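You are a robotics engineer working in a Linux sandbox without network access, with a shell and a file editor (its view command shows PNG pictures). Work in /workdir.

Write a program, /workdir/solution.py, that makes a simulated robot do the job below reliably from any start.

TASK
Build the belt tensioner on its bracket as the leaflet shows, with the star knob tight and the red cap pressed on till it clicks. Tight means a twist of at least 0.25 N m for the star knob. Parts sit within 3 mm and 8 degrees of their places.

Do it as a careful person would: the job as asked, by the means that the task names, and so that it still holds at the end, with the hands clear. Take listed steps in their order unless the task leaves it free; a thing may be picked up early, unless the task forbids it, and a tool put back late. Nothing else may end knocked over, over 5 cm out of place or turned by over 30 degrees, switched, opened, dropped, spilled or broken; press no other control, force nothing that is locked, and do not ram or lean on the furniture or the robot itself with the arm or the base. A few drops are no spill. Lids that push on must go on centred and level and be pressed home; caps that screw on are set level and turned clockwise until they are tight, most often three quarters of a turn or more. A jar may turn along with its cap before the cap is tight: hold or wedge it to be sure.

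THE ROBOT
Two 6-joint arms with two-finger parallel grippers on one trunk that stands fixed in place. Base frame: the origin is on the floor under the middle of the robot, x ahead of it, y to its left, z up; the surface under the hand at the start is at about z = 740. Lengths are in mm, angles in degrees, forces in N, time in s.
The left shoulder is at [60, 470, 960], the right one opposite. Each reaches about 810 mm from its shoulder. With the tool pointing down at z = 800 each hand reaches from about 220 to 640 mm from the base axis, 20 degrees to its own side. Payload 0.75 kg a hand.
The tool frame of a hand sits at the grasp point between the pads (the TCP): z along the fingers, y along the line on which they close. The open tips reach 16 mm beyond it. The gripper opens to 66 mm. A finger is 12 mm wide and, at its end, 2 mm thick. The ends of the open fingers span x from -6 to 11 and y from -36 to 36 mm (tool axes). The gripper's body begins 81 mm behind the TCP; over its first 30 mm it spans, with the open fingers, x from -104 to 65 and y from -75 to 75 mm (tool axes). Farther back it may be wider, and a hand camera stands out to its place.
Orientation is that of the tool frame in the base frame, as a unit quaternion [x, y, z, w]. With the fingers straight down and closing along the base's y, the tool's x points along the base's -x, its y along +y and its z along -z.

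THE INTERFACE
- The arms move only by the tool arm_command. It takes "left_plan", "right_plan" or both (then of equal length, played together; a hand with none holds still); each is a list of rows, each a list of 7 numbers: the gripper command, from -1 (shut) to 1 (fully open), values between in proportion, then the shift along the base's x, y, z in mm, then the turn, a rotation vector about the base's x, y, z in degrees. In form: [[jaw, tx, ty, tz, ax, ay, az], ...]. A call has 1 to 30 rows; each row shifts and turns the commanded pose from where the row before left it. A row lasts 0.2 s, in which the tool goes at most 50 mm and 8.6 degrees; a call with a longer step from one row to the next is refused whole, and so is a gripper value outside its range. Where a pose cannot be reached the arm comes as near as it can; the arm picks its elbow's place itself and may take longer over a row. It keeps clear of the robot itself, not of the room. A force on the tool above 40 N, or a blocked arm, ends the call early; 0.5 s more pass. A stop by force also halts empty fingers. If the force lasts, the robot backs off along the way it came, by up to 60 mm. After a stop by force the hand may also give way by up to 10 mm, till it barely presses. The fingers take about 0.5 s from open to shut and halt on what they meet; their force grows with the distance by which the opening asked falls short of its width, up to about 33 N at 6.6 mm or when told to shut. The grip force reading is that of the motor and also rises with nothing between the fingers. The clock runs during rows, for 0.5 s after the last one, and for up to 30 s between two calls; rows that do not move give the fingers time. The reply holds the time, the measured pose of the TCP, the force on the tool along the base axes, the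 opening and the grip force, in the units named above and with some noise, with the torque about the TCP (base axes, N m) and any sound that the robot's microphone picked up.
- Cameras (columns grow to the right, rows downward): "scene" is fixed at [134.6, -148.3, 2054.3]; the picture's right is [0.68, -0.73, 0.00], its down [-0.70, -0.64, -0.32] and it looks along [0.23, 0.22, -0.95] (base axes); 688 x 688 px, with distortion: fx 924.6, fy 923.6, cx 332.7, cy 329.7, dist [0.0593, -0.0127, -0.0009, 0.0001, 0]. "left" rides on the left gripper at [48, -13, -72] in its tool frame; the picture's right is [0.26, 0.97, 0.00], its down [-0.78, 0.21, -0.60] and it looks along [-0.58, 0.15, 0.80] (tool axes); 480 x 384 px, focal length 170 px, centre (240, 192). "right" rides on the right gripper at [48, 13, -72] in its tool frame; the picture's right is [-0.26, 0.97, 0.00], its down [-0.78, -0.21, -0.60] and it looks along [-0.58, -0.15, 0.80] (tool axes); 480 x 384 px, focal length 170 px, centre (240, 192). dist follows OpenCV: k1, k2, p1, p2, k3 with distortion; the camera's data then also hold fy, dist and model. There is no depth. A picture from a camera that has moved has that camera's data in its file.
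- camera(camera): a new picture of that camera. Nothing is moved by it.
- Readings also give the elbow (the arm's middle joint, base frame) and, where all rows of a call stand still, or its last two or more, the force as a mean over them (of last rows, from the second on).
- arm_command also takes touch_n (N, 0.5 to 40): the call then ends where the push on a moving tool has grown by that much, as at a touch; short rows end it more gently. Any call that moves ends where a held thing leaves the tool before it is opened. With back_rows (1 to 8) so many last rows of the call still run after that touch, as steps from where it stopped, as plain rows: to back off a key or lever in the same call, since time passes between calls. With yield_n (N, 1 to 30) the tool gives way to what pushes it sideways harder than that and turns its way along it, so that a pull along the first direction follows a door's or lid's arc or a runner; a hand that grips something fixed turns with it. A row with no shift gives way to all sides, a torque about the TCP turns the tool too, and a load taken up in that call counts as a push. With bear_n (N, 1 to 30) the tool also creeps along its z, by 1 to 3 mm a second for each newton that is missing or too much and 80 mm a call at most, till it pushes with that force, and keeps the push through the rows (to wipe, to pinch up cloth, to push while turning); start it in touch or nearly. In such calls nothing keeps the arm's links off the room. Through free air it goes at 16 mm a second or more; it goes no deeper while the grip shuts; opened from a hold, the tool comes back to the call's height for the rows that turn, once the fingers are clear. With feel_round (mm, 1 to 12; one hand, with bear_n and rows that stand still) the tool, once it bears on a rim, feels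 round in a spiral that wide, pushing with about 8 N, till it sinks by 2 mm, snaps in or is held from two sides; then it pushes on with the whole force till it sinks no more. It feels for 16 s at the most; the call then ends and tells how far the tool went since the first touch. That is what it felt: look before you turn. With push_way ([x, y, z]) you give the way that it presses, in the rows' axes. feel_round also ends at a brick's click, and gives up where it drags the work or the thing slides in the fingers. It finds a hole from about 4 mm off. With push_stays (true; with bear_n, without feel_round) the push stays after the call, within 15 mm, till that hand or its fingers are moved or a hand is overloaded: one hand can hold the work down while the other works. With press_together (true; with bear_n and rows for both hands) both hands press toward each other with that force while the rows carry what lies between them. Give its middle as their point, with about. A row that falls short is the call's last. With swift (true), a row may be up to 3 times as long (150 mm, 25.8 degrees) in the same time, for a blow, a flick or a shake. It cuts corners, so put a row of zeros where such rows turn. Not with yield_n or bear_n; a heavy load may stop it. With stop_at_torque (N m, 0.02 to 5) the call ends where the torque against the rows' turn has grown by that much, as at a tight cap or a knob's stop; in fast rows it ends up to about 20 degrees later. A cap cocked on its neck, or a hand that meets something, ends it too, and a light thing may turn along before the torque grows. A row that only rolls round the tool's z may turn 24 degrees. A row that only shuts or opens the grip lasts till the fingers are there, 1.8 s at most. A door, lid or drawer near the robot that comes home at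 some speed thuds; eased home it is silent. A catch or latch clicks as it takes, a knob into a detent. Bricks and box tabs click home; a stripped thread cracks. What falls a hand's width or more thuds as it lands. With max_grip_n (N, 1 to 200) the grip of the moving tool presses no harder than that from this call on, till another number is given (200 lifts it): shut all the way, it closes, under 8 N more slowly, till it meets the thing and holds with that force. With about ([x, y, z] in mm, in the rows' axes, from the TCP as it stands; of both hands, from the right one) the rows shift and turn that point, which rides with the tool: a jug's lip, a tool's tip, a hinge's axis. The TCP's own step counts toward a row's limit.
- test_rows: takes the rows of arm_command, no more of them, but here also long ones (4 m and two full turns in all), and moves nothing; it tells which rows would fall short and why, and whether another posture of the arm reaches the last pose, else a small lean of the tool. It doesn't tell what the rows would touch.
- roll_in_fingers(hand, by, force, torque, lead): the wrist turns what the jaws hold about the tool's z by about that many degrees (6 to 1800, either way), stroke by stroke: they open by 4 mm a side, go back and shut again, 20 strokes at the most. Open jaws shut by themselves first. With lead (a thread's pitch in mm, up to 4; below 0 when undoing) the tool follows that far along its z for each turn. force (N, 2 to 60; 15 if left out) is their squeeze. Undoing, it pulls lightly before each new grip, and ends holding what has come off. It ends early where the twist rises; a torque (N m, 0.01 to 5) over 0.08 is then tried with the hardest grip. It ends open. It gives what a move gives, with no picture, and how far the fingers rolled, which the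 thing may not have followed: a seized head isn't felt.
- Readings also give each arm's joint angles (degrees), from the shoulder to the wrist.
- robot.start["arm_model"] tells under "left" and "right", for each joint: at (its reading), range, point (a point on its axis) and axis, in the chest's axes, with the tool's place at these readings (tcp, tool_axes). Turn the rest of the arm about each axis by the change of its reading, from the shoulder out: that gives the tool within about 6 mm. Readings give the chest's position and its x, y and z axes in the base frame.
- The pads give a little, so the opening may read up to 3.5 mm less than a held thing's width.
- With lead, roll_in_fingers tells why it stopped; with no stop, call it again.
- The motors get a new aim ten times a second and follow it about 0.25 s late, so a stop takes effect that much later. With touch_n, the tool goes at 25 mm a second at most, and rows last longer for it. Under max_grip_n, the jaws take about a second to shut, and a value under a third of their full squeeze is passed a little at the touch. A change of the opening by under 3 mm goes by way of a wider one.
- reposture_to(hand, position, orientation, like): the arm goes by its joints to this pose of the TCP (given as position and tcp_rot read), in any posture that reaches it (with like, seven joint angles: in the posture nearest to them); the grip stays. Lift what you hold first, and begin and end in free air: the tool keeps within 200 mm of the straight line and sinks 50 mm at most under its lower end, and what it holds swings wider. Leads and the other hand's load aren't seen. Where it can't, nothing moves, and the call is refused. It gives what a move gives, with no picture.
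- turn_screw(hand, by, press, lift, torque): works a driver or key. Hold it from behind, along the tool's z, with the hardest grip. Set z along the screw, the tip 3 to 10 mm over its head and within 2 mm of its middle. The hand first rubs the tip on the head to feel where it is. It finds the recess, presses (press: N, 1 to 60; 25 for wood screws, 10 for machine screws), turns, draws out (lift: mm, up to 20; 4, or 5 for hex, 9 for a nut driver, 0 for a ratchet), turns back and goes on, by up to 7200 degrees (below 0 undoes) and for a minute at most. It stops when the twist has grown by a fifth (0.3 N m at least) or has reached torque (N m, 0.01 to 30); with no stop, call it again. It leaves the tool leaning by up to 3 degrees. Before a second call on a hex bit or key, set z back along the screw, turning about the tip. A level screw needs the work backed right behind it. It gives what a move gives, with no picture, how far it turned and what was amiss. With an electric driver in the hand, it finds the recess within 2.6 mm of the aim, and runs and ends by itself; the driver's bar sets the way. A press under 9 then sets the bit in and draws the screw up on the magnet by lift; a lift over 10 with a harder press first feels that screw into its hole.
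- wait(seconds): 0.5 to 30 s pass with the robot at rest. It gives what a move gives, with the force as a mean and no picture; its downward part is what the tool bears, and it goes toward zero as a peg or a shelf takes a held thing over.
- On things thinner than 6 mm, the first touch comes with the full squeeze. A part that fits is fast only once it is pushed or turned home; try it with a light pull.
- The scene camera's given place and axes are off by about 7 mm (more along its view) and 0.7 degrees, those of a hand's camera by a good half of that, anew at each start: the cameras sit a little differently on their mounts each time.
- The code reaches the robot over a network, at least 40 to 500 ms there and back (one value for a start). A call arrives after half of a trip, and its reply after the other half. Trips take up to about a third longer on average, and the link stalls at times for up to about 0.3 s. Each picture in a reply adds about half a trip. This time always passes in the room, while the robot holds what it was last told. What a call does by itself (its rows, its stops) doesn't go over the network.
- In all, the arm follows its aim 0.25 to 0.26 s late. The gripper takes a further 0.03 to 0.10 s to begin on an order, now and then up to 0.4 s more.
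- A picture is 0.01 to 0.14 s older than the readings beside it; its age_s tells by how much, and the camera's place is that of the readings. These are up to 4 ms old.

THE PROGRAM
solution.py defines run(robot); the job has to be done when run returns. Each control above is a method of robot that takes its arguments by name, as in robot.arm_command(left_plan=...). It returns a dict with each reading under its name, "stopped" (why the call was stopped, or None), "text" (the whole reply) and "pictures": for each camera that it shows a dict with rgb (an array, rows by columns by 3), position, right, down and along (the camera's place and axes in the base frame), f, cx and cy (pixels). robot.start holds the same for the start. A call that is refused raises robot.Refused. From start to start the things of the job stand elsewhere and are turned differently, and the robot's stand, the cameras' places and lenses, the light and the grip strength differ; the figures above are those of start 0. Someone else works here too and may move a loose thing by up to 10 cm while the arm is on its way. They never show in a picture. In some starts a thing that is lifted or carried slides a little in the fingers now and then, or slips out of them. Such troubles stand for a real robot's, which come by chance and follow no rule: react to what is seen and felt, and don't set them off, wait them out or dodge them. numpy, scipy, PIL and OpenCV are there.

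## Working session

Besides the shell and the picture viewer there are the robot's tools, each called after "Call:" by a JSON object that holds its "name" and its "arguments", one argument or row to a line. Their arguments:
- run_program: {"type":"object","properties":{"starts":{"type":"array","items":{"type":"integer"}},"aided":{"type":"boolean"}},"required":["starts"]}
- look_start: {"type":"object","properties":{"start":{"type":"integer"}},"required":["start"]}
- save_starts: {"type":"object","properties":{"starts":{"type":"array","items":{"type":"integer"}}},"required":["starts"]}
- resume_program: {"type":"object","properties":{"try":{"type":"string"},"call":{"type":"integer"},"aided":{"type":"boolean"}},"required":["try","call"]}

Start 0 reads:
time_s: 0.0
left_position: [309.4, 170.2, 1086.8]
left_tcp_rot: [0.001, 1.0, 0.004, -0.004]
left_force: [0.6, 0.2, 0.3]
left_moment: [0.04, 0.01, -0.01]
left_finger_gap: 65.9
left_gripper_force: 0.2
left_joint angles: [50.2, 6.8, 0.0, 76.4, 0.1, 97.5, 50.1]
left_elbow: [119.5, 396.4, 1252.6]
right_position: [339.0, -95.7, 1018.5]
right_tcp_rot: [-0.003, 1.0, -0.007, -0.005]
right_force: [-0.2, -0.3, 0.4]
right_moment: [0.0, 0.01, -0.02]
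right_finger_gap: 66.2
right_gripper_force: 0.0
right_joint angles: [53.3, 22.7, 0.0, 66.5, 0.0, 91.8, 53.0]
right_elbow: [162.8, -334.5, 1210.8]
chest position: [0.1, -0.1, 959.9]
chest axes: [[1.0, -0.0002, 0.0], [0.0002, 1.0, 0.0], [0.0, 0.0, 1.0]]
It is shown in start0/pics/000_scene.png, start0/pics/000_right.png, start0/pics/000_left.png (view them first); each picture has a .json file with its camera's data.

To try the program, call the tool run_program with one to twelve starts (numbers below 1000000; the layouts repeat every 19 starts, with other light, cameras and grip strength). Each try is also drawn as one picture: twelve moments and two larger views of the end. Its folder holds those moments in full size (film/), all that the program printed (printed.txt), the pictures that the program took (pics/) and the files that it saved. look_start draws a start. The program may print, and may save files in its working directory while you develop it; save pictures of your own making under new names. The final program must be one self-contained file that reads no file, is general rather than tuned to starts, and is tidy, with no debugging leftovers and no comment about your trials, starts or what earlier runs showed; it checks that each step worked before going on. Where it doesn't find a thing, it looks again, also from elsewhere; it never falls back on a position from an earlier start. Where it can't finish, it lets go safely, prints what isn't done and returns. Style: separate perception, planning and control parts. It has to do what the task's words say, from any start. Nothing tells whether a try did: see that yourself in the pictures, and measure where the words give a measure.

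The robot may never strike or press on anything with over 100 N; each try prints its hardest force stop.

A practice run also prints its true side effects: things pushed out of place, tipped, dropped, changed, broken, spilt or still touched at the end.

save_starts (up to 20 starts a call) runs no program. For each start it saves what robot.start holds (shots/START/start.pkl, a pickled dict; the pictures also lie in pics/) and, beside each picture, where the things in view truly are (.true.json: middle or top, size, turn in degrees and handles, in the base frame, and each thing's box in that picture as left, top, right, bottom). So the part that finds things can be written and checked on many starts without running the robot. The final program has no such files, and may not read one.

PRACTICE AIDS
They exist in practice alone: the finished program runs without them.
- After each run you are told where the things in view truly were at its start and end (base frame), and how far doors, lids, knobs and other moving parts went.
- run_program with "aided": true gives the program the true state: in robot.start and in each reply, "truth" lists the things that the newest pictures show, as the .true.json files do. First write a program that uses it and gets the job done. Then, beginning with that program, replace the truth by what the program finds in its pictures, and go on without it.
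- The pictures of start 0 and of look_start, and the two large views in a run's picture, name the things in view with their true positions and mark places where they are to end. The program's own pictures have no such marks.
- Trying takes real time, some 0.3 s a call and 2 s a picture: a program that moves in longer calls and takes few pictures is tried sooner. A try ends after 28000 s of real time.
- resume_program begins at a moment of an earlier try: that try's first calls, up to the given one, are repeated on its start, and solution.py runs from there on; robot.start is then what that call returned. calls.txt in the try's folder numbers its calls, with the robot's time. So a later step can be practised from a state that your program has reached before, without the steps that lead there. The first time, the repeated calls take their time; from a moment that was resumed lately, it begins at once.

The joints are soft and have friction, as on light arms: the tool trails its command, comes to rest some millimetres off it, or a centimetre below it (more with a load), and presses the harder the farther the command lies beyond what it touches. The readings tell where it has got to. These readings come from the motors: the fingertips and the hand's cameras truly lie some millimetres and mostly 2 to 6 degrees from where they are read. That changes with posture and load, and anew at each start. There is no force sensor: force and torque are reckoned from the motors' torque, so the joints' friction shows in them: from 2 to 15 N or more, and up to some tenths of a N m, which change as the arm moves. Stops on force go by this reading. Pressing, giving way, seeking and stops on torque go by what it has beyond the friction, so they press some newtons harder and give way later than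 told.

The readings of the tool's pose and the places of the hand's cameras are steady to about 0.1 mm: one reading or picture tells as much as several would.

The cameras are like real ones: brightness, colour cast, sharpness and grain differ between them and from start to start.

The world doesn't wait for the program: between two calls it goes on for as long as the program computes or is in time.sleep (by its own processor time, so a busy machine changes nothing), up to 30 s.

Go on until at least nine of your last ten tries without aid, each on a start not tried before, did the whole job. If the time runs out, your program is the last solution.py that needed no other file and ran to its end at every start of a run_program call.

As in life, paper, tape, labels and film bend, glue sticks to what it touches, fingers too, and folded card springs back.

```bash
cd /workdir; ls -laR . | head -50; cat start0/pics/*.json; nproc; free -g; python3 -c "import cv2, numpy, scipy; print(cv2.__version__, numpy.__version__, scipy.__version__)"
```

```text
.:
total 16
drwxr-xr-x  4 agent agent 4096 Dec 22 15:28 .
drwxr-xr-x 22 root  root  4096 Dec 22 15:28 ..
drwxr-xr-x  2 agent agent 4096 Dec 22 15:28 pics
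drwxr-xr-x  3 agent agent 4096 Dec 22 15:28 start0

./pics:
total 8
drwxr-xr-x 2 agent agent 4096 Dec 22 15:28 .
drwxr-xr-x 4 agent agent 4096 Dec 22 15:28 ..

./start0:
total 12
drwxr-xr-x 3 agent agent 4096 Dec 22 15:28 .
drwxr-xr-x 4 agent agent 4096 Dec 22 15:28 ..
drwxr-xr-x 2 agent agent 4096 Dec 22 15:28 pics

./start0/pics:
total 1056
drwxr-xr-x 2 agent agent   4096 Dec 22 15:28 .
drwxr-xr-x 3 agent agent   4096 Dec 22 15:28 ..
-rw-r--r-- 1 agent agent    195 Jan  1  1970 000_left.json
-rw-r--r-- 1 agent agent 255220 Jan  1  1970 000_left.png
-rw-r--r-- 1 agent agent    198 Jan  1  1970 000_right.json
-rw-r--r-- 1 agent agent 228761 Jan  1  1970 000_right.png
-rw-r--r-- 1 agent agent    274 Jan  1  1970 000_scene.json
-rw-r--r-- 1 agent agent 572699 Jan  1  1970 000_scene.png
{"position": [260.9, 157.3, 1159.7], "right": [-0.254, 0.9671, 0.0102], "down": [0.7806, 0.1987, 0.5925], "along": [0.5711, 0.1584, -0.8055], "f": 169.8, "cx": 240.0, "cy": 192.0, "age_s": 0.028}{"position": [291.4, -81.6, 1091.0], "right": [0.2511, 0.9678, -0.0163], "down": [0.7819, -0.1929, 0.5927], "along": [0.5705, -0.1616, -0.8052], "f": 169.8, "cx": 240.0, "cy": 192.0, "age_s": 0.042}{"position": [134.6, -148.3, 2054.3], "right": [0.6794, -0.7338, 0.0], "down": [-0.6956, -0.644, -0.3184], "along": [0.2336, 0.2163, -0.948], "f": 924.6, "cx": 332.7, "cy": 329.7, "fy": 923.6, "dist": [0.0593, -0.0127, -0.0009, 0.0001, 0], "model": "radial", "age_s": 0.022}2
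               total        used        free      shared  buff/cache   available
Mem:               3           0           3           0           0           3
Swap:              0           0           0
4.12.0 2.3.5 1.16.1
```

View /workdir/start0/pics/000_scene.png

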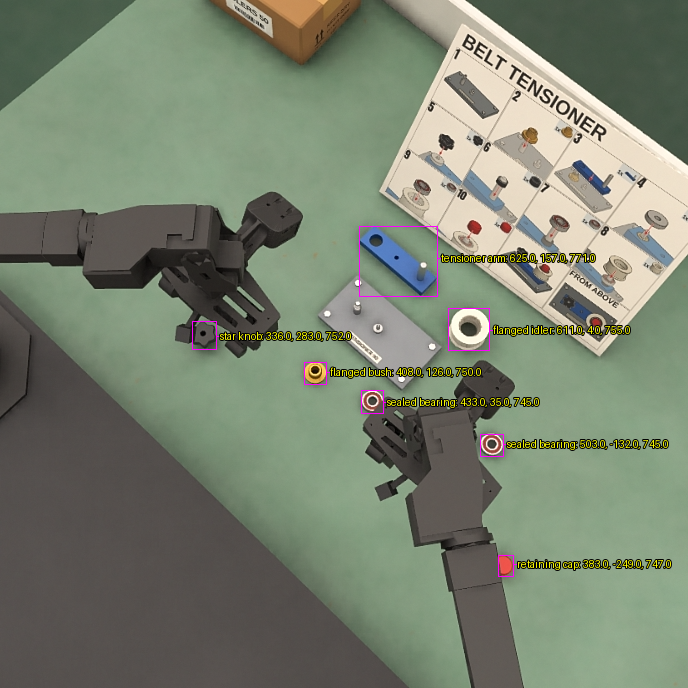

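View /workdir/start0/pics/000_right.png

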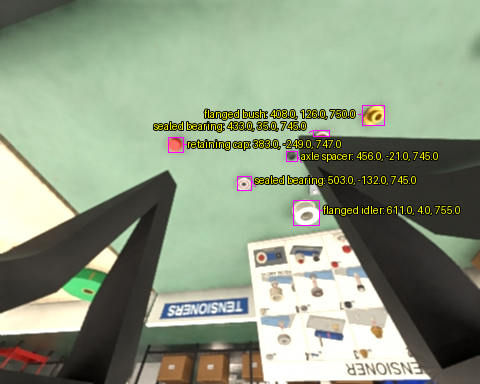

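View /workdir/start0/pics/000_left.png

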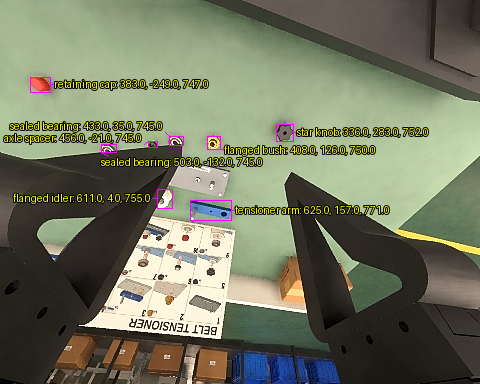

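Call:
{"name": "save_starts", "arguments": {
  "starts": [0,1,2,3,4,5,6,7,8,9,10,11,12,13,14,15,16,17,18,19]
}}

```text
shots/0: start.pkl, pics/000_scene.true.json, pics/000_right.true.json, pics/000_left.true.json
shots/1: start.pkl, pics/000_scene.true.json, pics/000_right.true.json, pics/000_left.true.json
shots/2: start.pkl, pics/000_scene.true.json, pics/000_right.true.json, pics/000_left.true.json
shots/3: start.pkl, pics/000_scene.true.json, pics/000_right.true.json, pics/000_left.true.json
shots/4: start.pkl, pics/000_scene.true.json, pics/000_right.true.json, pics/000_left.true.json
shots/5: start.pkl, pics/000_scene.true.json, pics/000_right.true.json, pics/000_left.true.json
shots/6: start.pkl, pics/000_scene.true.json, pics/000_right.true.json, pics/000_left.true.json
shots/7: start.pkl, pics/000_scene.true.json, pics/000_right.true.json, pics/000_left.true.json
shots/8: start.pkl, pics/000_scene.true.json, pics/000_right.true.json, pics/000_left.true.json
shots/9: start.pkl, pics/000_scene.true.json, pics/000_right.true.json, pics/000_left.true.json
shots/10: start.pkl, pics/000_scene.true.json, pics/000_right.true.json, pics/000_left.true.json
shots/11: start.pkl, pics/000_scene.true.json, pics/000_right.true.json, pics/000_left.true.json
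shots/12: start.pkl, pics/000_scene.true.json, pics/000_right.true.json, pics/000_left.true.json
shots/13: start.pkl, pics/000_scene.true.json, pics/000_right.true.json, pics/000_left.true.json
shots/14: start.pkl, pics/000_scene.true.json, pics/000_right.true.json, pics/000_left.true.json
shots/15: start.pkl, pics/000_scene.true.json, pics/000_right.true.json, pics/000_left.true.json
shots/16: start.pkl, pics/000_scene.true.json, pics/000_right.true.json, pics/000_left.true.json
shots/17: start.pkl, pics/000_scene.true.json, pics/000_right.true.json, pics/000_left.true.json
shots/18: start.pkl, pics/000_scene.true.json, pics/000_right.true.json, pics/000_left.true.json
shots/19: start.pkl, pics/000_scene.true.json, pics/000_right.true.json, pics/000_left.true.json
```

```bash
cd /workdir; ls shots/0/pics; cat shots/0/pics/000_scene.true.json; echo; cat shots/0/pics/000_left.true.json; echo; python3 -c "
import pickle
s=pickle.load(open('shots/0/start.pkl','rb'))
for k,v in s.items():
    if k!='pictures': print(k, v)
    else: print({c:{a:(b if a!='rgb' else b.shape) for a,b in p.items()} for c,p in v.items()})
"
```

```text
000_left.json
000_left.png
000_left.true.json
000_right.json
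000_right.png
000_right.true.json
000_scene.json
000_scene.png
000_scene.true.json
{"time_s": 0.0, "things": [{"name": "flanged bush", "centre": [408.0, 126.0, 750.0], "size": [32.0, 32.0, 19.0], "yaw": 137.0, "tilt": 0, "foot_top_z": [740.0, 759.0], "box": [304, 362, 326, 384]}, {"name": "tensioner arm", "centre": [625.0, 157.0, 771.0], "size": [127.0, 34.0, 63.0], "yaw": -90.0, "tilt": 0, "foot_top_z": [740.0, 803.0], "box": [359, 226, 437, 296]}, {"name": "axle spacer", "centre": [456.0, -21.0, 745.0], "size": [19.0, 19.0, 10.0], "yaw": -93.0, "tilt": 0, "foot_top_z": [740.0, 750.0]}, {"name": "sealed bearing", "centre": [433.0, 35.0, 745.0], "size": [32.0, 32.0, 10.0], "yaw": -161.0, "tilt": 0, "foot_top_z": [740.0, 750.0], "box": [361, 390, 383, 413]}, {"name": "flanged idler", "centre": [611.0, 4.0, 755.0], "size": [56.0, 56.0, 30.0], "yaw": -109.0, "tilt": 0, "foot_top_z": [740.0, 770.0], "box": [448, 308, 489, 350]}, {"name": "sealed bearing", "centre": [503.0, -132.0, 745.0], "size": [32.0, 32.0, 10.0], "yaw": 87.0, "tilt": 0, "foot_top_z": [740.0, 750.0], "box": [480, 434, 503, 456]}, {"name": "star knob", "centre": [336.0, 283.0, 752.0], "size": [37.0, 37.0, 23.0], "yaw": 171.0, "tilt": 0, "foot_top_z": [740.0, 763.0], "box": [192, 321, 216, 349]}, {"name": "retaining cap", "centre": [383.0, -249.0, 747.0], "size": [26.0, 26.0, 15.0], "yaw": 125.0, "tilt": 0, "foot_top_z": [740.0, 755.0], "box": [498, 555, 513, 576]}]}
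{"time_s": 0.0, "things": [{"name": "flanged bush", "centre": [408.0, 126.0, 750.0], "size": [32.0, 32.0, 19.0], "yaw": 137.0, "tilt": 0, "foot_top_z": [740.0, 759.0], "box": [207, 136, 220, 149]}, {"name": "tensioner arm", "centre": [625.0, 157.0, 771.0], "size": [127.0, 34.0, 63.0], "yaw": -90.0, "tilt": 0, "foot_top_z": [740.0, 803.0], "box": [190, 200, 231, 220]}, {"name": "axle spacer", "centre": [456.0, -21.0, 745.0], "size": [19.0, 19.0, 10.0], "yaw": -93.0, "tilt": 0, "foot_top_z": [740.0, 750.0], "box": [148, 141, 157, 147]}, {"name": "sealed bearing", "centre": [433.0, 35.0, 745.0], "size": [32.0, 32.0, 10.0], "yaw": -161.0, "tilt": 0, "foot_top_z": [740.0, 750.0], "box": [169, 136, 183, 145]}, {"name": "flanged idler", "centre": [611.0, 4.0, 755.0], "size": [56.0, 56.0, 30.0], "yaw": -109.0, "tilt": 0, "foot_top_z": [740.0, 770.0], "box": [157, 189, 172, 208]}, {"name": "sealed bearing", "centre": [503.0, -132.0, 745.0], "size": [32.0, 32.0, 10.0], "yaw": 87.0, "tilt": 0, "foot_top_z": [740.0, 750.0], "box": [101, 144, 116, 152]}, {"name": "star knob", "centre": [336.0, 283.0, 752.0], "size": [37.0, 37.0, 23.0], "yaw": 171.0, "tilt": 0, "foot_top_z": [740.0, 763.0], "box": [276, 124, 293, 141]}, {"name": "retaining cap", "centre": [383.0, -249.0, 747.0], "size": [26.0, 26.0, 15.0], "yaw": 125.0, "tilt": 0, "foot_top_z": [740.0, 755.0], "box": [30, 77, 50, 92]}]}
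stopped None
text time_s: 0.0
left_position: [309.4, 170.2, 1086.8]
left_tcp_rot: [0.001, 1.0, 0.004, -0.004]
left_force: [0.6, 0.2, 0.3]
left_moment: [0.04, 0.01, -0.01]
left_finger_gap: 65.9
left_gripper_force: 0.2
left_joint angles: [50.2, 6.8, 0.0, 76.4, 0.1, 97.5, 50.1]
left_elbow: [119.5, 396.4, 1252.6]
right_position: [339.0, -95.7, 1018.5]
right_tcp_rot: [-0.003, 1.0, -0.007, -0.005]
right_force: [-0.2, -0.3, 0.4]
right_moment: [0.0, 0.01, -0.02]
right_finger_gap: 66.2
right_gripper_force: 0.0
right_joint angles: [53.3, 22.7, 0.0, 66.5, 0.0, 91.8, 53.0]
right_elbow: [162.8, -334.5, 1210.8]
chest position: [0.1, -0.1, 959.9]
chest axes: [[1.0, -0.0002, 0.0], [0.0002, 1.0, 0.0], [0.0, 0.0, 1.0]]
time_s 0.0
left_position [309.4, 170.2, 1086.8]
left_tcp_rot [0.001, 1.0, 0.004, -0.004]
left_force [0.6, 0.2, 0.3]
left_moment [0.04, 0.01, -0.01]
left_finger_gap 65.9
left_gripper_force 0.2
left_joint angles [50.2, 6.8, 0.0, 76.4, 0.1, 97.5, 50.1]
left_elbow [119.5, 396.4, 1252.6]
right_position [339.0, -95.7, 1018.5]
right_tcp_rot [-0.003, 1.0, -0.007, -0.005]
right_force [-0.2, -0.3, 0.4]
right_moment [0.0, 0.01, -0.02]
right_finger_gap 66.2
right_gripper_force 0.0
right_joint angles [53.3, 22.7, 0.0, 66.5, 0.0, 91.8, 53.0]
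right_elbow [162.8, -334.5, 1210.8]
chest position [0.1, -0.1, 959.9]
chest axes [[1.0, -0.0002, 0.0], [0.0002, 1.0, 0.0], [0.0, 0.0, 1.0]]
{'scene': {'position': array([ 134.6, -148.3, 2054.3]), 'right': array([ 0.6794, -0.7338,  0.    ]), 'down': array([-0.6956, -0.644 , -0.3184]), 'along': array([ 0.2336,  0.2163, -0.948 ]), 'f': 924.6, 'cx': 332.7, 'cy': 329.7, 'fy': 923.6, 'dist': array([ 0.0593, -0.0127, -0.0009,  0.0001,  0.    ]), 'model': 'radial', 'age_s': 0.022, 'rgb': (688, 688, 3)}, 'right': {'position': array([ 291.4,  -81.6, 1091. ]), 'right': array([ 0.2511,  0.9678, -0.0163]), 'down': array([ 0.7819, -0.1929,  0.5927]), 'along': array([ 0.5705, -0.1616, -0.8052]), 'f': 169.8, 'cx': 240.0, 'cy': 192.0, 'age_s': 0.042, 'rgb': (384, 480, 3)}, 'left': {'position': array([ 260.9,  157.3, 1159.7]), 'right': array([-0.254 ,  0.9671,  0.0102]), 'down': array([0.7806, 0.1987, 0.5925]), 'along': array([ 0.5711,  0.1584, -0.8055]), 'f': 169.8, 'cx': 240.0, 'cy': 192.0, 'age_s': 0.028, 'rgb': (384, 480, 3)}}
arm_model {'left': {'at': [50.19, 6.78, 0.0, 76.42, 0.1, 97.54, 50.06], 'range': [[-175.0, 175.0], [-104.0, 70.0], [0.0, 0.0], [2.0, 178.0], [-175.0, 175.0], [-105.0, 126.0], [-175.0, 175.0]], 'point': [[60.0, 470.0, -48.0], [60.0, 470.0, 0.0], [60.0, 470.0, 0.0], [120.5, 397.4, 290.9], [247.7, 244.8, 314.5], [311.2, 168.5, 326.4], [310.2, 169.4, 221.7]], 'axis': [[0.0, 0.0, -1.0], [0.7682, 0.6402, 0.0], [0.0, 0.0, 0.0], [0.7682, 0.6402, 0.0], [-0.6357, 0.7628, -0.1184], [0.7683, 0.64, -0.0018], [0.0096, -0.0088, 0.9999]], 'slides': [False, False, False, False, False, False, False], 'tcp': [309.4, 170.3, 126.7], 'tool_axes': [[-1.0, 0.0017, 0.0088], [0.0018, 1.0, 0.0087], [-0.0088, 0.0088, -0.9999]]}, 'right': {'at': [53.3, 22.66, 0.0, 66.54, 0.0, 91.82, 52.96],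 'range': [[-175.0, 175.0], [-104.0, 70.0], [0.0, 0.0], [2.0, 178.0], [-175.0, 175.0], [-105.0, 126.0], [-175.0, 175.0]], 'point': [[60.0, -470.0, -48.1], [60.0, -470.0, 0.0], [60.0, -470.0, 0.0], [161.9, -333.3, 253.9], [281.4, -172.9, 256.7], [341.2, -92.8, 258.1], [340.1, -94.2, 153.4]], 'axis': [[0.0, 0.0, 1.0], [-0.8018, 0.5976, 0.0], [0.0, 0.0, 0.0], [-0.8018, 0.5976, 0.0], [0.5976, 0.8017, 0.014], [-0.8018, 0.5976, 0.0001], [-0.0106, -0.0142, -0.9998]], 'slides': [False, False, False, False, False, False, False], 'tcp': [339.1, -95.6, 58.4], 'tool_axes': [[-0.9999, -0.0051, 0.0099], [-0.0052, 0.9999, -0.0141], [-0.0099, -0.0142, -0.9999]]}}
```

```bash
cd /workdir; mkdir -p view; python3 -c "
import pickle,cv2,numpy as np
ims=[pickle.load(open(f'shots/{i}/start.pkl','rb'))['pictures']['scene']['rgb'][:,:,::-1] for i in range(20)]
print([i.shape for i in ims])
for k in range(5):
    a=ims[4*k:4*k+4]
    cv2.imwrite(f'view/sc{k}.png',np.vstack([np.hstack(a[:2]),np.hstack(a[2:])]))
"
```

```text
[(688, 688, 3), (688, 688, 3), (688, 688, 3), (688, 688, 3), (688, 688, 3), (688, 688, 3), (688, 688, 3), (688, 688, 3), (688, 688, 3), (688, 688, 3), (688, 688, 3), (688, 688, 3), (688, 688, 3), (688, 688, 3), (688, 688, 3), (688, 688, 3), (688, 688, 3), (688, 688, 3), (688, 688, 3), (688, 688, 3)]
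```

View /workdir/view/sc0.png

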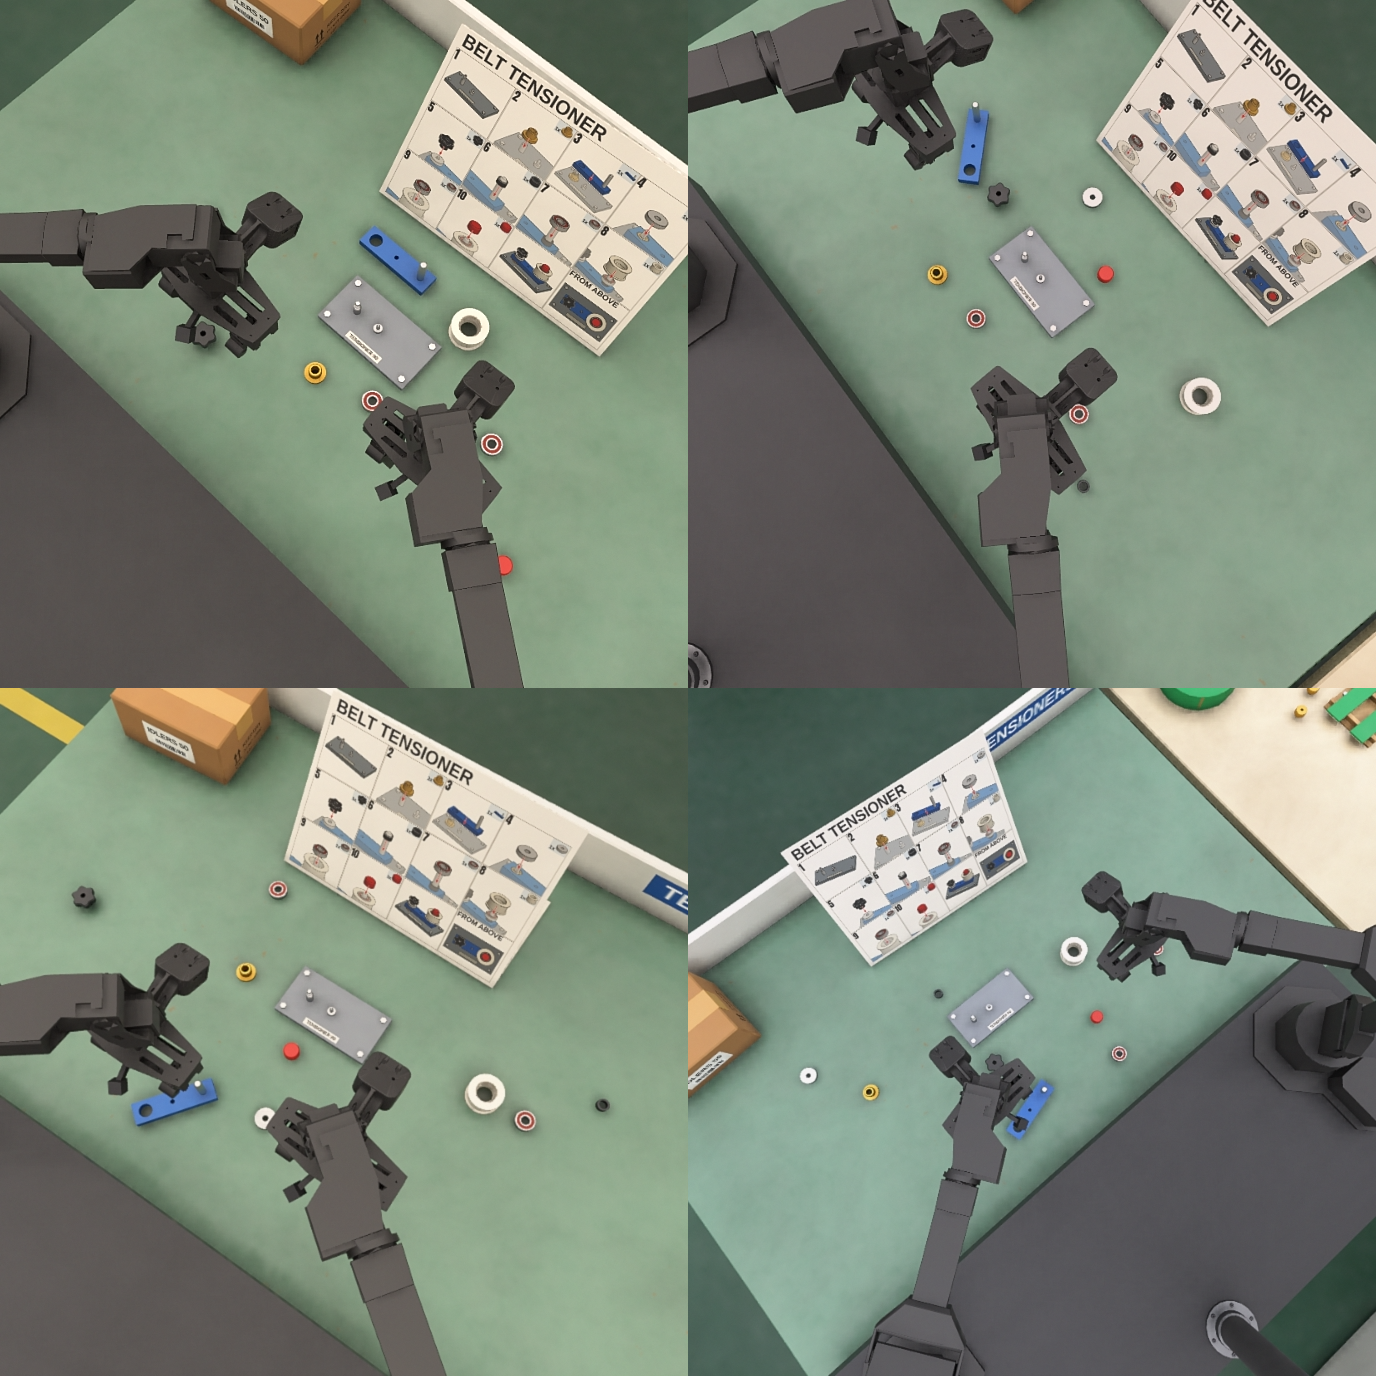

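View /workdir/view/sc1.png

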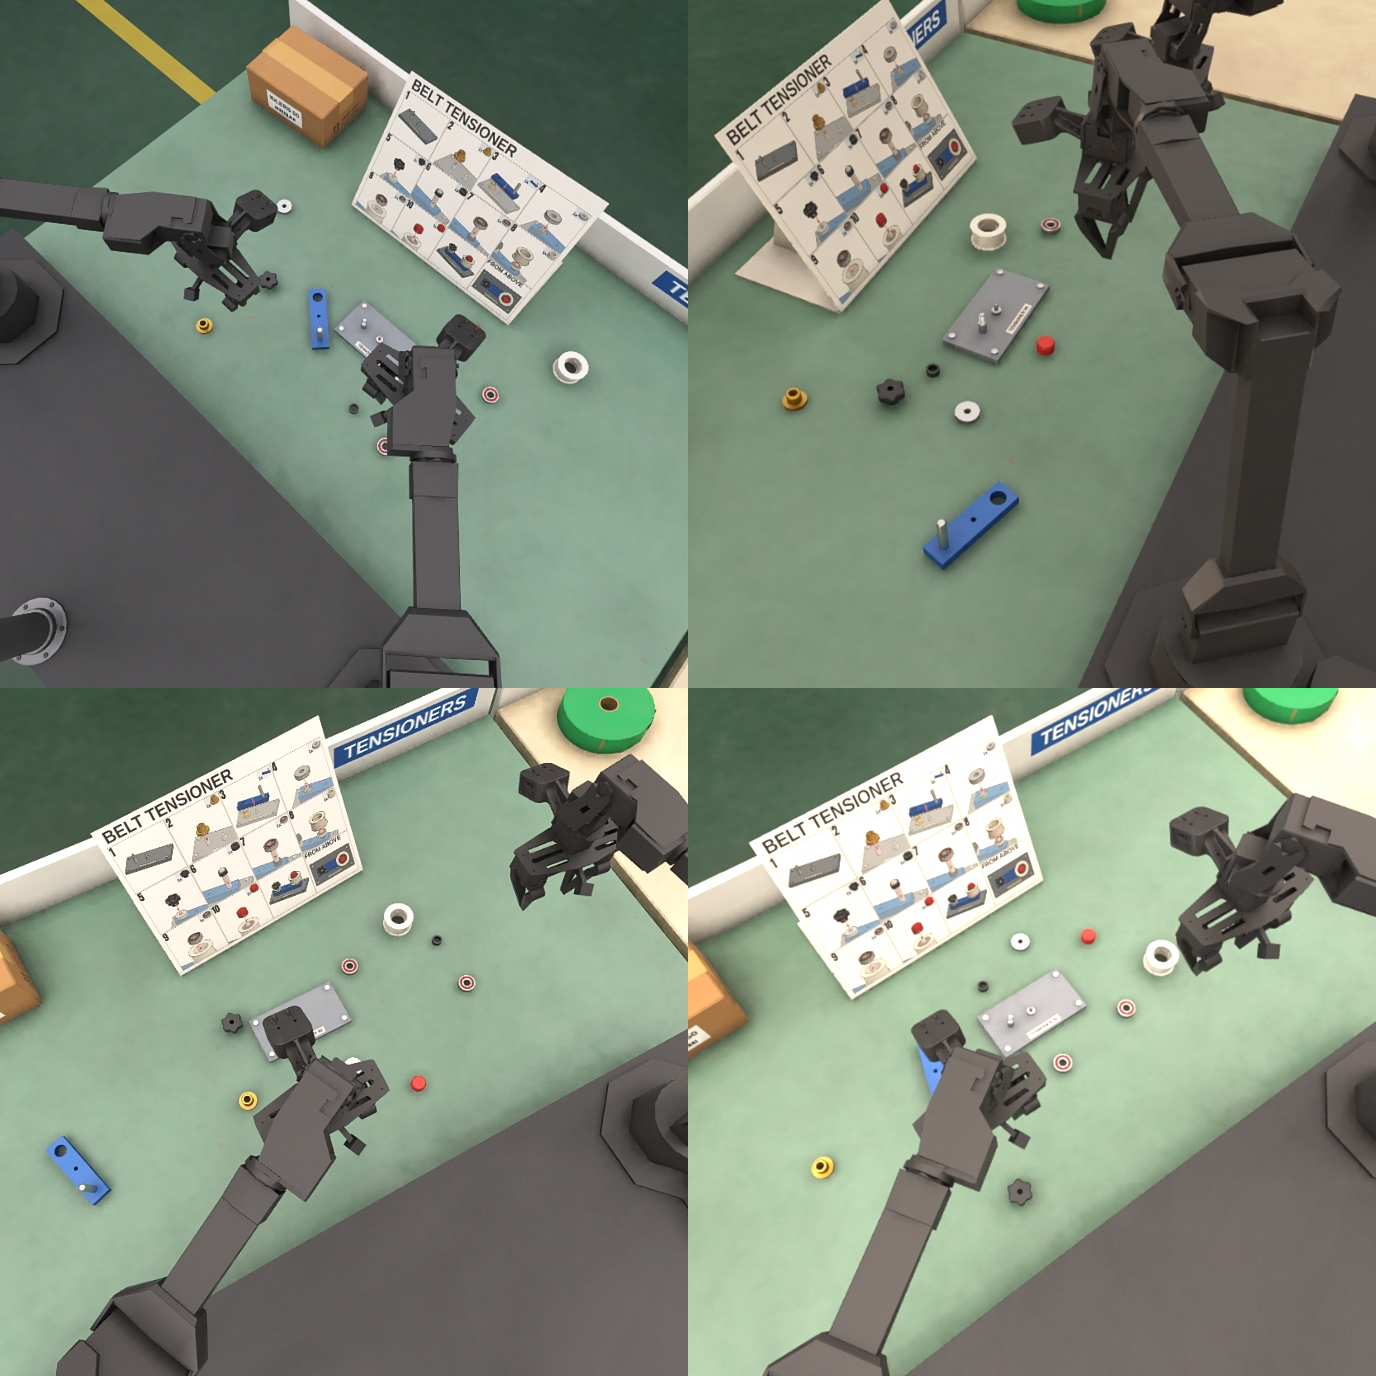

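```bash
cd /workdir; python3 -c "
import json,pickle,numpy as np
for i in range(20):
    T={}
    for c in ['scene','left','right']:
        for t in json.load(open(f'shots/{i}/pics/000_{c}.true.json'))['things']:
            T[(t['name'],tuple(t['centre']))]=t
    s=pickle.load(open(f'shots/{i}/start.pkl','rb'))
    p=s['pictures']['scene']
    print(i,'cam',p['position'],p['f'],'L',s['left_position'],'R',s['right_position'],s['pictures']['left']['f'],s['pictures']['right']['f'], s['chest position'])
    print('   ',' '.join(f\"{k[0].split()[-1]}({k[1][0]:.0f},{k[1][1]:.0f})\"+(f\"y{T[k]['yaw']:.0f}\" if 'arm' in k[0] else '') for k in sorted(T)), set(t['foot_top_z'][0] for t in T.values()))
    if i in (1,5):
        for k in sorted(T): print('      ',k[0],T[k]['size'],T[k]['foot_top_z'])
"
python3 -c "
import pickle,cv2,numpy as np
im=pickle.load(open('shots/2/start.pkl','rb'))['pictures']['scene']['rgb'][:,:,::-1]
src=np.float32([[333,-3],[589,148],[493,299],[285,171]])
dst=np.float32([[0,0],[1400,0],[1400,1100],[0,1100]])
cv2.imwrite('view/leaf.png',cv2.warpPerspective(im,cv2.getPerspectiveTransform(src,dst),(1400,1100),flags=cv2.INTER_LANCZOS4))
"
```

```text
0 cam [ 134.6 -148.3 2054.3] 924.6 L [309.4, 170.2, 1086.8] R [339.0, -95.7, 1018.5] 169.8 169.8 [0.1, -0.1, 959.9]
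    spacer(456,-21) bush(408,126) idler(611,4) cap(383,-249) bearing(433,35) bearing(503,-132) knob(336,283) arm(625,157)y-90 {740.0}
1 cam [ 340.4  -24.8 1756.3] 637.1 L [448.8, 336.3, 1036.2] R [350.6, -33.5, 964.0] 169.8 169.8 [-0.1, -0.2, 960.0]
    spacer(370,-147) washer(676,212) bush(392,263) idler(600,-150) cap(610,95) bearing(398,165) bearing(434,-57) knob(552,307) arm(573,404)y45 {740.0}
       axle spacer [19.0, 19.0, 10.0] [740.0, 750.0]
       clamp washer [34.0, 34.0, 8.0] [740.0, 748.0]
       flanged bush [32.0, 32.0, 19.0] [740.0, 759.0]
       flanged idler [56.0, 56.0, 30.0] [740.0, 770.0]
       retaining cap [26.0, 26.0, 15.0] [740.0, 755.0]
       sealed bearing [32.0, 32.0, 10.0] [740.0, 750.0]
       sealed bearing [32.0, 32.0, 10.0] [740.0, 750.0]
       star knob [37.0, 37.0, 23.0] [740.0, 763.0]
       tensioner arm [127.0, 34.0, 63.0] [740.0, 803.0]
2 cam [ 230.4 -179.8 1870.8] 747.1 L [323.0, 142.9, 1007.2] R [334.3, -111.5, 1012.6] 169.8 169.8 [-0.0, -0.0, 960.1]
    spacer(676,-377) washer(371,42) bush(552,210) idler(588,-218) cap(481,70) bearing(588,-290) bearing(706,253) knob(508,511) arm(314,172)y-37 {740.0}
3 cam [ 301.4   65.6 1856.5] 523.5 L [344.5, 72.0, 964.6] R [387.3, -262.8, 1000.3] 169.8 169.8 [0.0, -0.1, 959.9]
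    spacer(615,17) washer(648,330) bush(539,253) idler(498,-267) cap(357,-211) bearing(268,-195) bearing(389,-413) knob(421,20) arm(300,23)y-75 {740.0}
4 cam [ 150.8 -252.  1839.4] 585.5 L [326.0, 136.2, 1025.7] R [368.8, -195.0, 1035.5] 169.8 169.8 [-0.1, -0.0, 959.9]
    spacer(385,-104) washer(610,310) bush(303,228) idler(729,-351) cap(666,-171) bearing(372,-194) bearing(584,-275) knob(459,203) arm(472,72)y-133 {740.0}
5 cam [  49.1  912.8 1733.9] 947.2 L [320.8, 147.4, 1053.2] R [337.2, -100.6, 1010.5] 169.8 169.8 [0.1, -0.1, 960.0]
    spacer(549,187) washer(471,231) bush(688,314) idler(611,-96) cap(429,78) bearing(447,-253) bearing(534,-163) knob(574,253) arm(382,380)y73 {740.0}
       axle spacer [19.0, 19.0, 10.0] [740.0, 750.0]
       clamp washer [34.0, 34.0, 8.0] [740.0, 748.0]
       flanged bush [32.0, 32.0, 19.0] [740.0, 759.0]
       flanged idler [56.0, 56.0, 30.0] [740.0, 770.0]
       retaining cap [26.0, 26.0, 15.0] [740.0, 755.0]
       sealed bearing [32.0, 32.0, 10.0] [740.0, 750.0]
       sealed bearing [32.0, 32.0, 10.0] [740.0, 750.0]
       star knob [37.0, 37.0, 23.0] [740.0, 763.0]
       tensioner arm [127.0, 34.0, 63.0] [740.0, 803.0]
6 cam [ 163.5   64.5 1803.8] 599.4 L [287.5, 17.9, 1044.1] R [424.9, -404.2, 1058.0] 169.8 169.8 [-0.0, -0.0, 960.1]
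    spacer(543,-359) washer(398,-95) bush(431,98) idler(613,-311) cap(316,-182) bearing(440,-360) bearing(574,-183) knob(572,62) arm(459,399)y-162 {740.0}
7 cam [ 187.5  109.1 1706.1] 607.3 L [349.1, 43.6, 964.3] R [346.5, -284.3, 1082.1] 169.8 169.8 [0.1, -0.1, 960.1]
    spacer(610,-107) washer(646,-212) bush(488,267) idler(473,-396) cap(586,-321) bearing(415,-138) bearing(433,-288) knob(283,39) arm(518,45)y163 {740.0}
8 cam [ 290.   -19.  1738.9] 680.7 L [299.1, 188.5, 1086.0] R [343.7, -74.4, 1020.5] 169.8 169.8 [0.0, -0.1, 960.0]
    spacer(628,-65) washer(583,215) bush(349,165) idler(527,-139) cap(513,195) bearing(405,186) bearing(442,-145) knob(435,-53) arm(577,307)y-154 {740.0}
9 cam [ 270.3   95.2 1776.6] 771.1 L [276.4, 83.0, 1065.4] R [314.8, -159.7, 1083.3] 169.8 169.8 [-0.0, -0.1, 960.1]
    spacer(350,-123) washer(413,237) bush(578,124) idler(639,-41) cap(434,-257) bearing(538,-192) bearing(585,-249) knob(434,120) arm(429,374)y167 {740.0}
10 cam [ 304.8 -227.4 1755.2] 646.8 L [309.4, 171.4, 1057.5] R [270.8, -100.9, 1079.2] 169.8 169.8 [0.1, 0.0, 960.1]
    spacer(444,-13) washer(376,118) bush(637,107) idler(597,-97) cap(433,41) bearing(349,-54) bearing(446,-105) knob(469,398) arm(576,263)y-52 {740.0}
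11 cam [  90.3  201.9 2071.6] 947.2 L [331.2, 121.0, 1040.0] R [317.3, -155.4, 1069.4] 169.8 169.8 [-0.1, 0.1, 959.9]
    spacer(581,-197) washer(466,202) bush(363,83) idler(468,-337) cap(613,51) bearing(314,-64) bearing(555,-257) knob(393,283) arm(601,131)y-29 {740.0}
12 cam [ 273.6 -246.9 1739.7] 582.9 L [413.1, 306.7, 1021.4] R [277.4, -78.7, 1071.0] 169.8 169.8 [-0.0, 0.0, 960.0]
    spacer(600,-176) washer(606,274) bush(274,299) idler(475,-52) cap(339,-182) bearing(601,-60) bearing(620,215) knob(642,367) arm(448,256)y144 {740.0}
13 cam [  64.2 -159.  2081.1] 925.4 L [338.9, 96.6, 1031.3] R [325.2, -136.8, 1016.2] 169.8 169.8 [0.1, 0.1, 959.9]
    spacer(597,-291) washer(609,371) bush(405,70) idler(351,-47) cap(331,-147) bearing(489,-190) bearing(576,-178) knob(655,181) arm(522,191)y-65 {740.0}
14 cam [ 250.3 -175.1 1774.1] 635.9 L [337.9, 102.4, 1040.8] R [320.7, -147.5, 1026.6] 169.8 169.8 [-0.0, 0.1, 959.8]
    spacer(398,-39) washer(437,196) bush(419,127) idler(609,-69) cap(289,-59) bearing(396,-236) bearing(643,-294) knob(528,226) arm(625,215)y133 {740.0}
15 cam [  41.1  267.8 2024.2] 947.2 L [367.9, 197.1, 1018.2] R [342.5, -81.9, 1012.9] 169.8 169.8 [0.1, 0.1, 959.9]
    spacer(441,-52) washer(621,89) bush(690,228) idler(553,-193) cap(394,90) bearing(375,-148) bearing(517,-27) knob(301,289) arm(515,336)y-133 {740.0}
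16 cam [ 178.2 -132.4 1760.4] 776.4 L [315.3, 160.1, 1066.6] R [343.7, -78.0, 964.7] 169.8 169.8 [-0.1, -0.0, 960.1]
    spacer(617,-33) washer(627,206) bush(429,233) idler(511,-11) cap(431,-244) bearing(308,33) bearing(500,-130) knob(323,347) arm(531,424)y115 {740.0}
17 cam [ 239.4  331.1 1712.2] 690.1 L [329.4, 257.7, 1044.4] R [347.7, -57.8, 1006.5] 169.8 169.8 [0.1, 0.1, 960.1]
    spacer(501,-17) washer(453,312) bush(391,30) idler(634,137) cap(516,250) bearing(436,-82) bearing(517,-79) knob(724,343) arm(605,276)y-48 {740.0}
18 cam [ 139.5  110.6 1853.3] 858.7 L [305.0, 737.1, 1027.5] R [264.3, -116.8, 1071.8] 169.8 169.8 [-0.1, -0.0, 960.0]
    spacer(632,258) washer(642,179) bush(619,60) idler(316,-49) cap(376,193) bearing(437,-45) bearing(573,-240) knob(618,314) arm(375,363)y53 {740.0}
19 cam [  28.9  319.6 2020.1] 947.2 L [363.4, 204.5, 995.4] R [342.4, -84.0, 1032.0] 169.8 169.8 [0.1, 0.1, 960.0]
    spacer(456,-21) washer(480,419) bush(408,126) idler(611,4) cap(383,-249) bearing(433,35) bearing(503,-132) knob(336,283) arm(625,157)y-90 {740.0}
```

View /workdir/view/leaf.png

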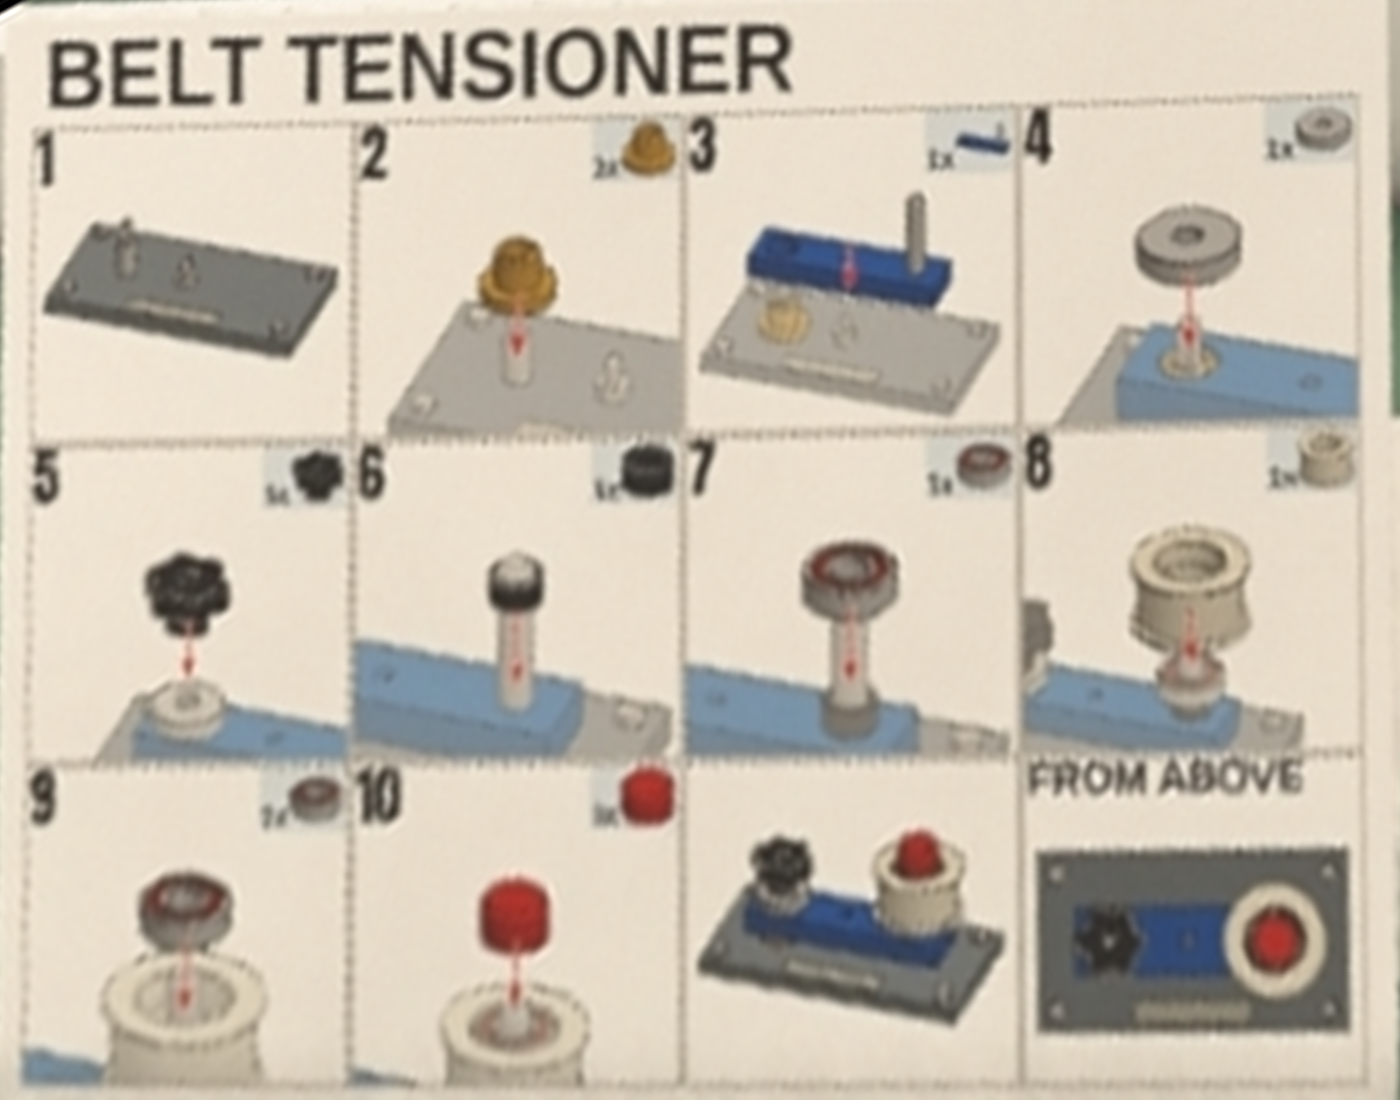

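Call:
{"name": "look_start", "arguments": {
  "start": 5
}}

```text
time_s: 0.0
left_position: [320.8, 147.4, 1053.2]
left_tcp_rot: [0.002, 1.0, 0.006, -0.005]
left_force: [-0.5, -0.4, -1.0]
left_moment: [0.0, 0.01, -0.02]
left_finger_gap: 66.2
left_gripper_force: 0.0
left_joint angles: [51.0, 11.5, 0.0, 76.5, 0.1, 93.0, 50.8]
left_elbow: [132.2, 380.8, 1241.4]
right_position: [337.2, -100.6, 1010.5]
right_tcp_rot: [-0.002, 1.0, -0.006, -0.004]
right_force: [0.8, -0.7, -1.2]
right_moment: [-0.05, -0.01, 0.01]
right_finger_gap: 65.8
right_gripper_force: 0.0
right_joint angles: [53.1, 21.5, 0.0, 69.9, 0.0, 89.5, 52.8]
right_elbow: [158.8, -337.4, 1215.6]
chest position: [0.1, -0.1, 960.0]
chest axes: [[1.0, -0.0002, 0.0], [0.0002, 1.0, 0.0], [0.0, 0.0, 1.0]]
pictures: runs/002_start5/pics/000_scene.png, runs/002_start5/pics/000_right.png, runs/002_start5/pics/000_left.png
```

```bash
cd /workdir; python3 -c "
import pickle,cv2,numpy as np
ims=[cv2.resize(pickle.load(open(f'shots/{i}/start.pkl','rb'))['pictures']['scene']['rgb'][:,:,::-1],(460,460),interpolation=cv2.INTER_AREA) for i in range(8,20)]
cv2.imwrite('view/scall.png',np.vstack([np.hstack(ims[4*k:4*k+4]) for k in range(3)]))
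"
```

```text
(no output)
```

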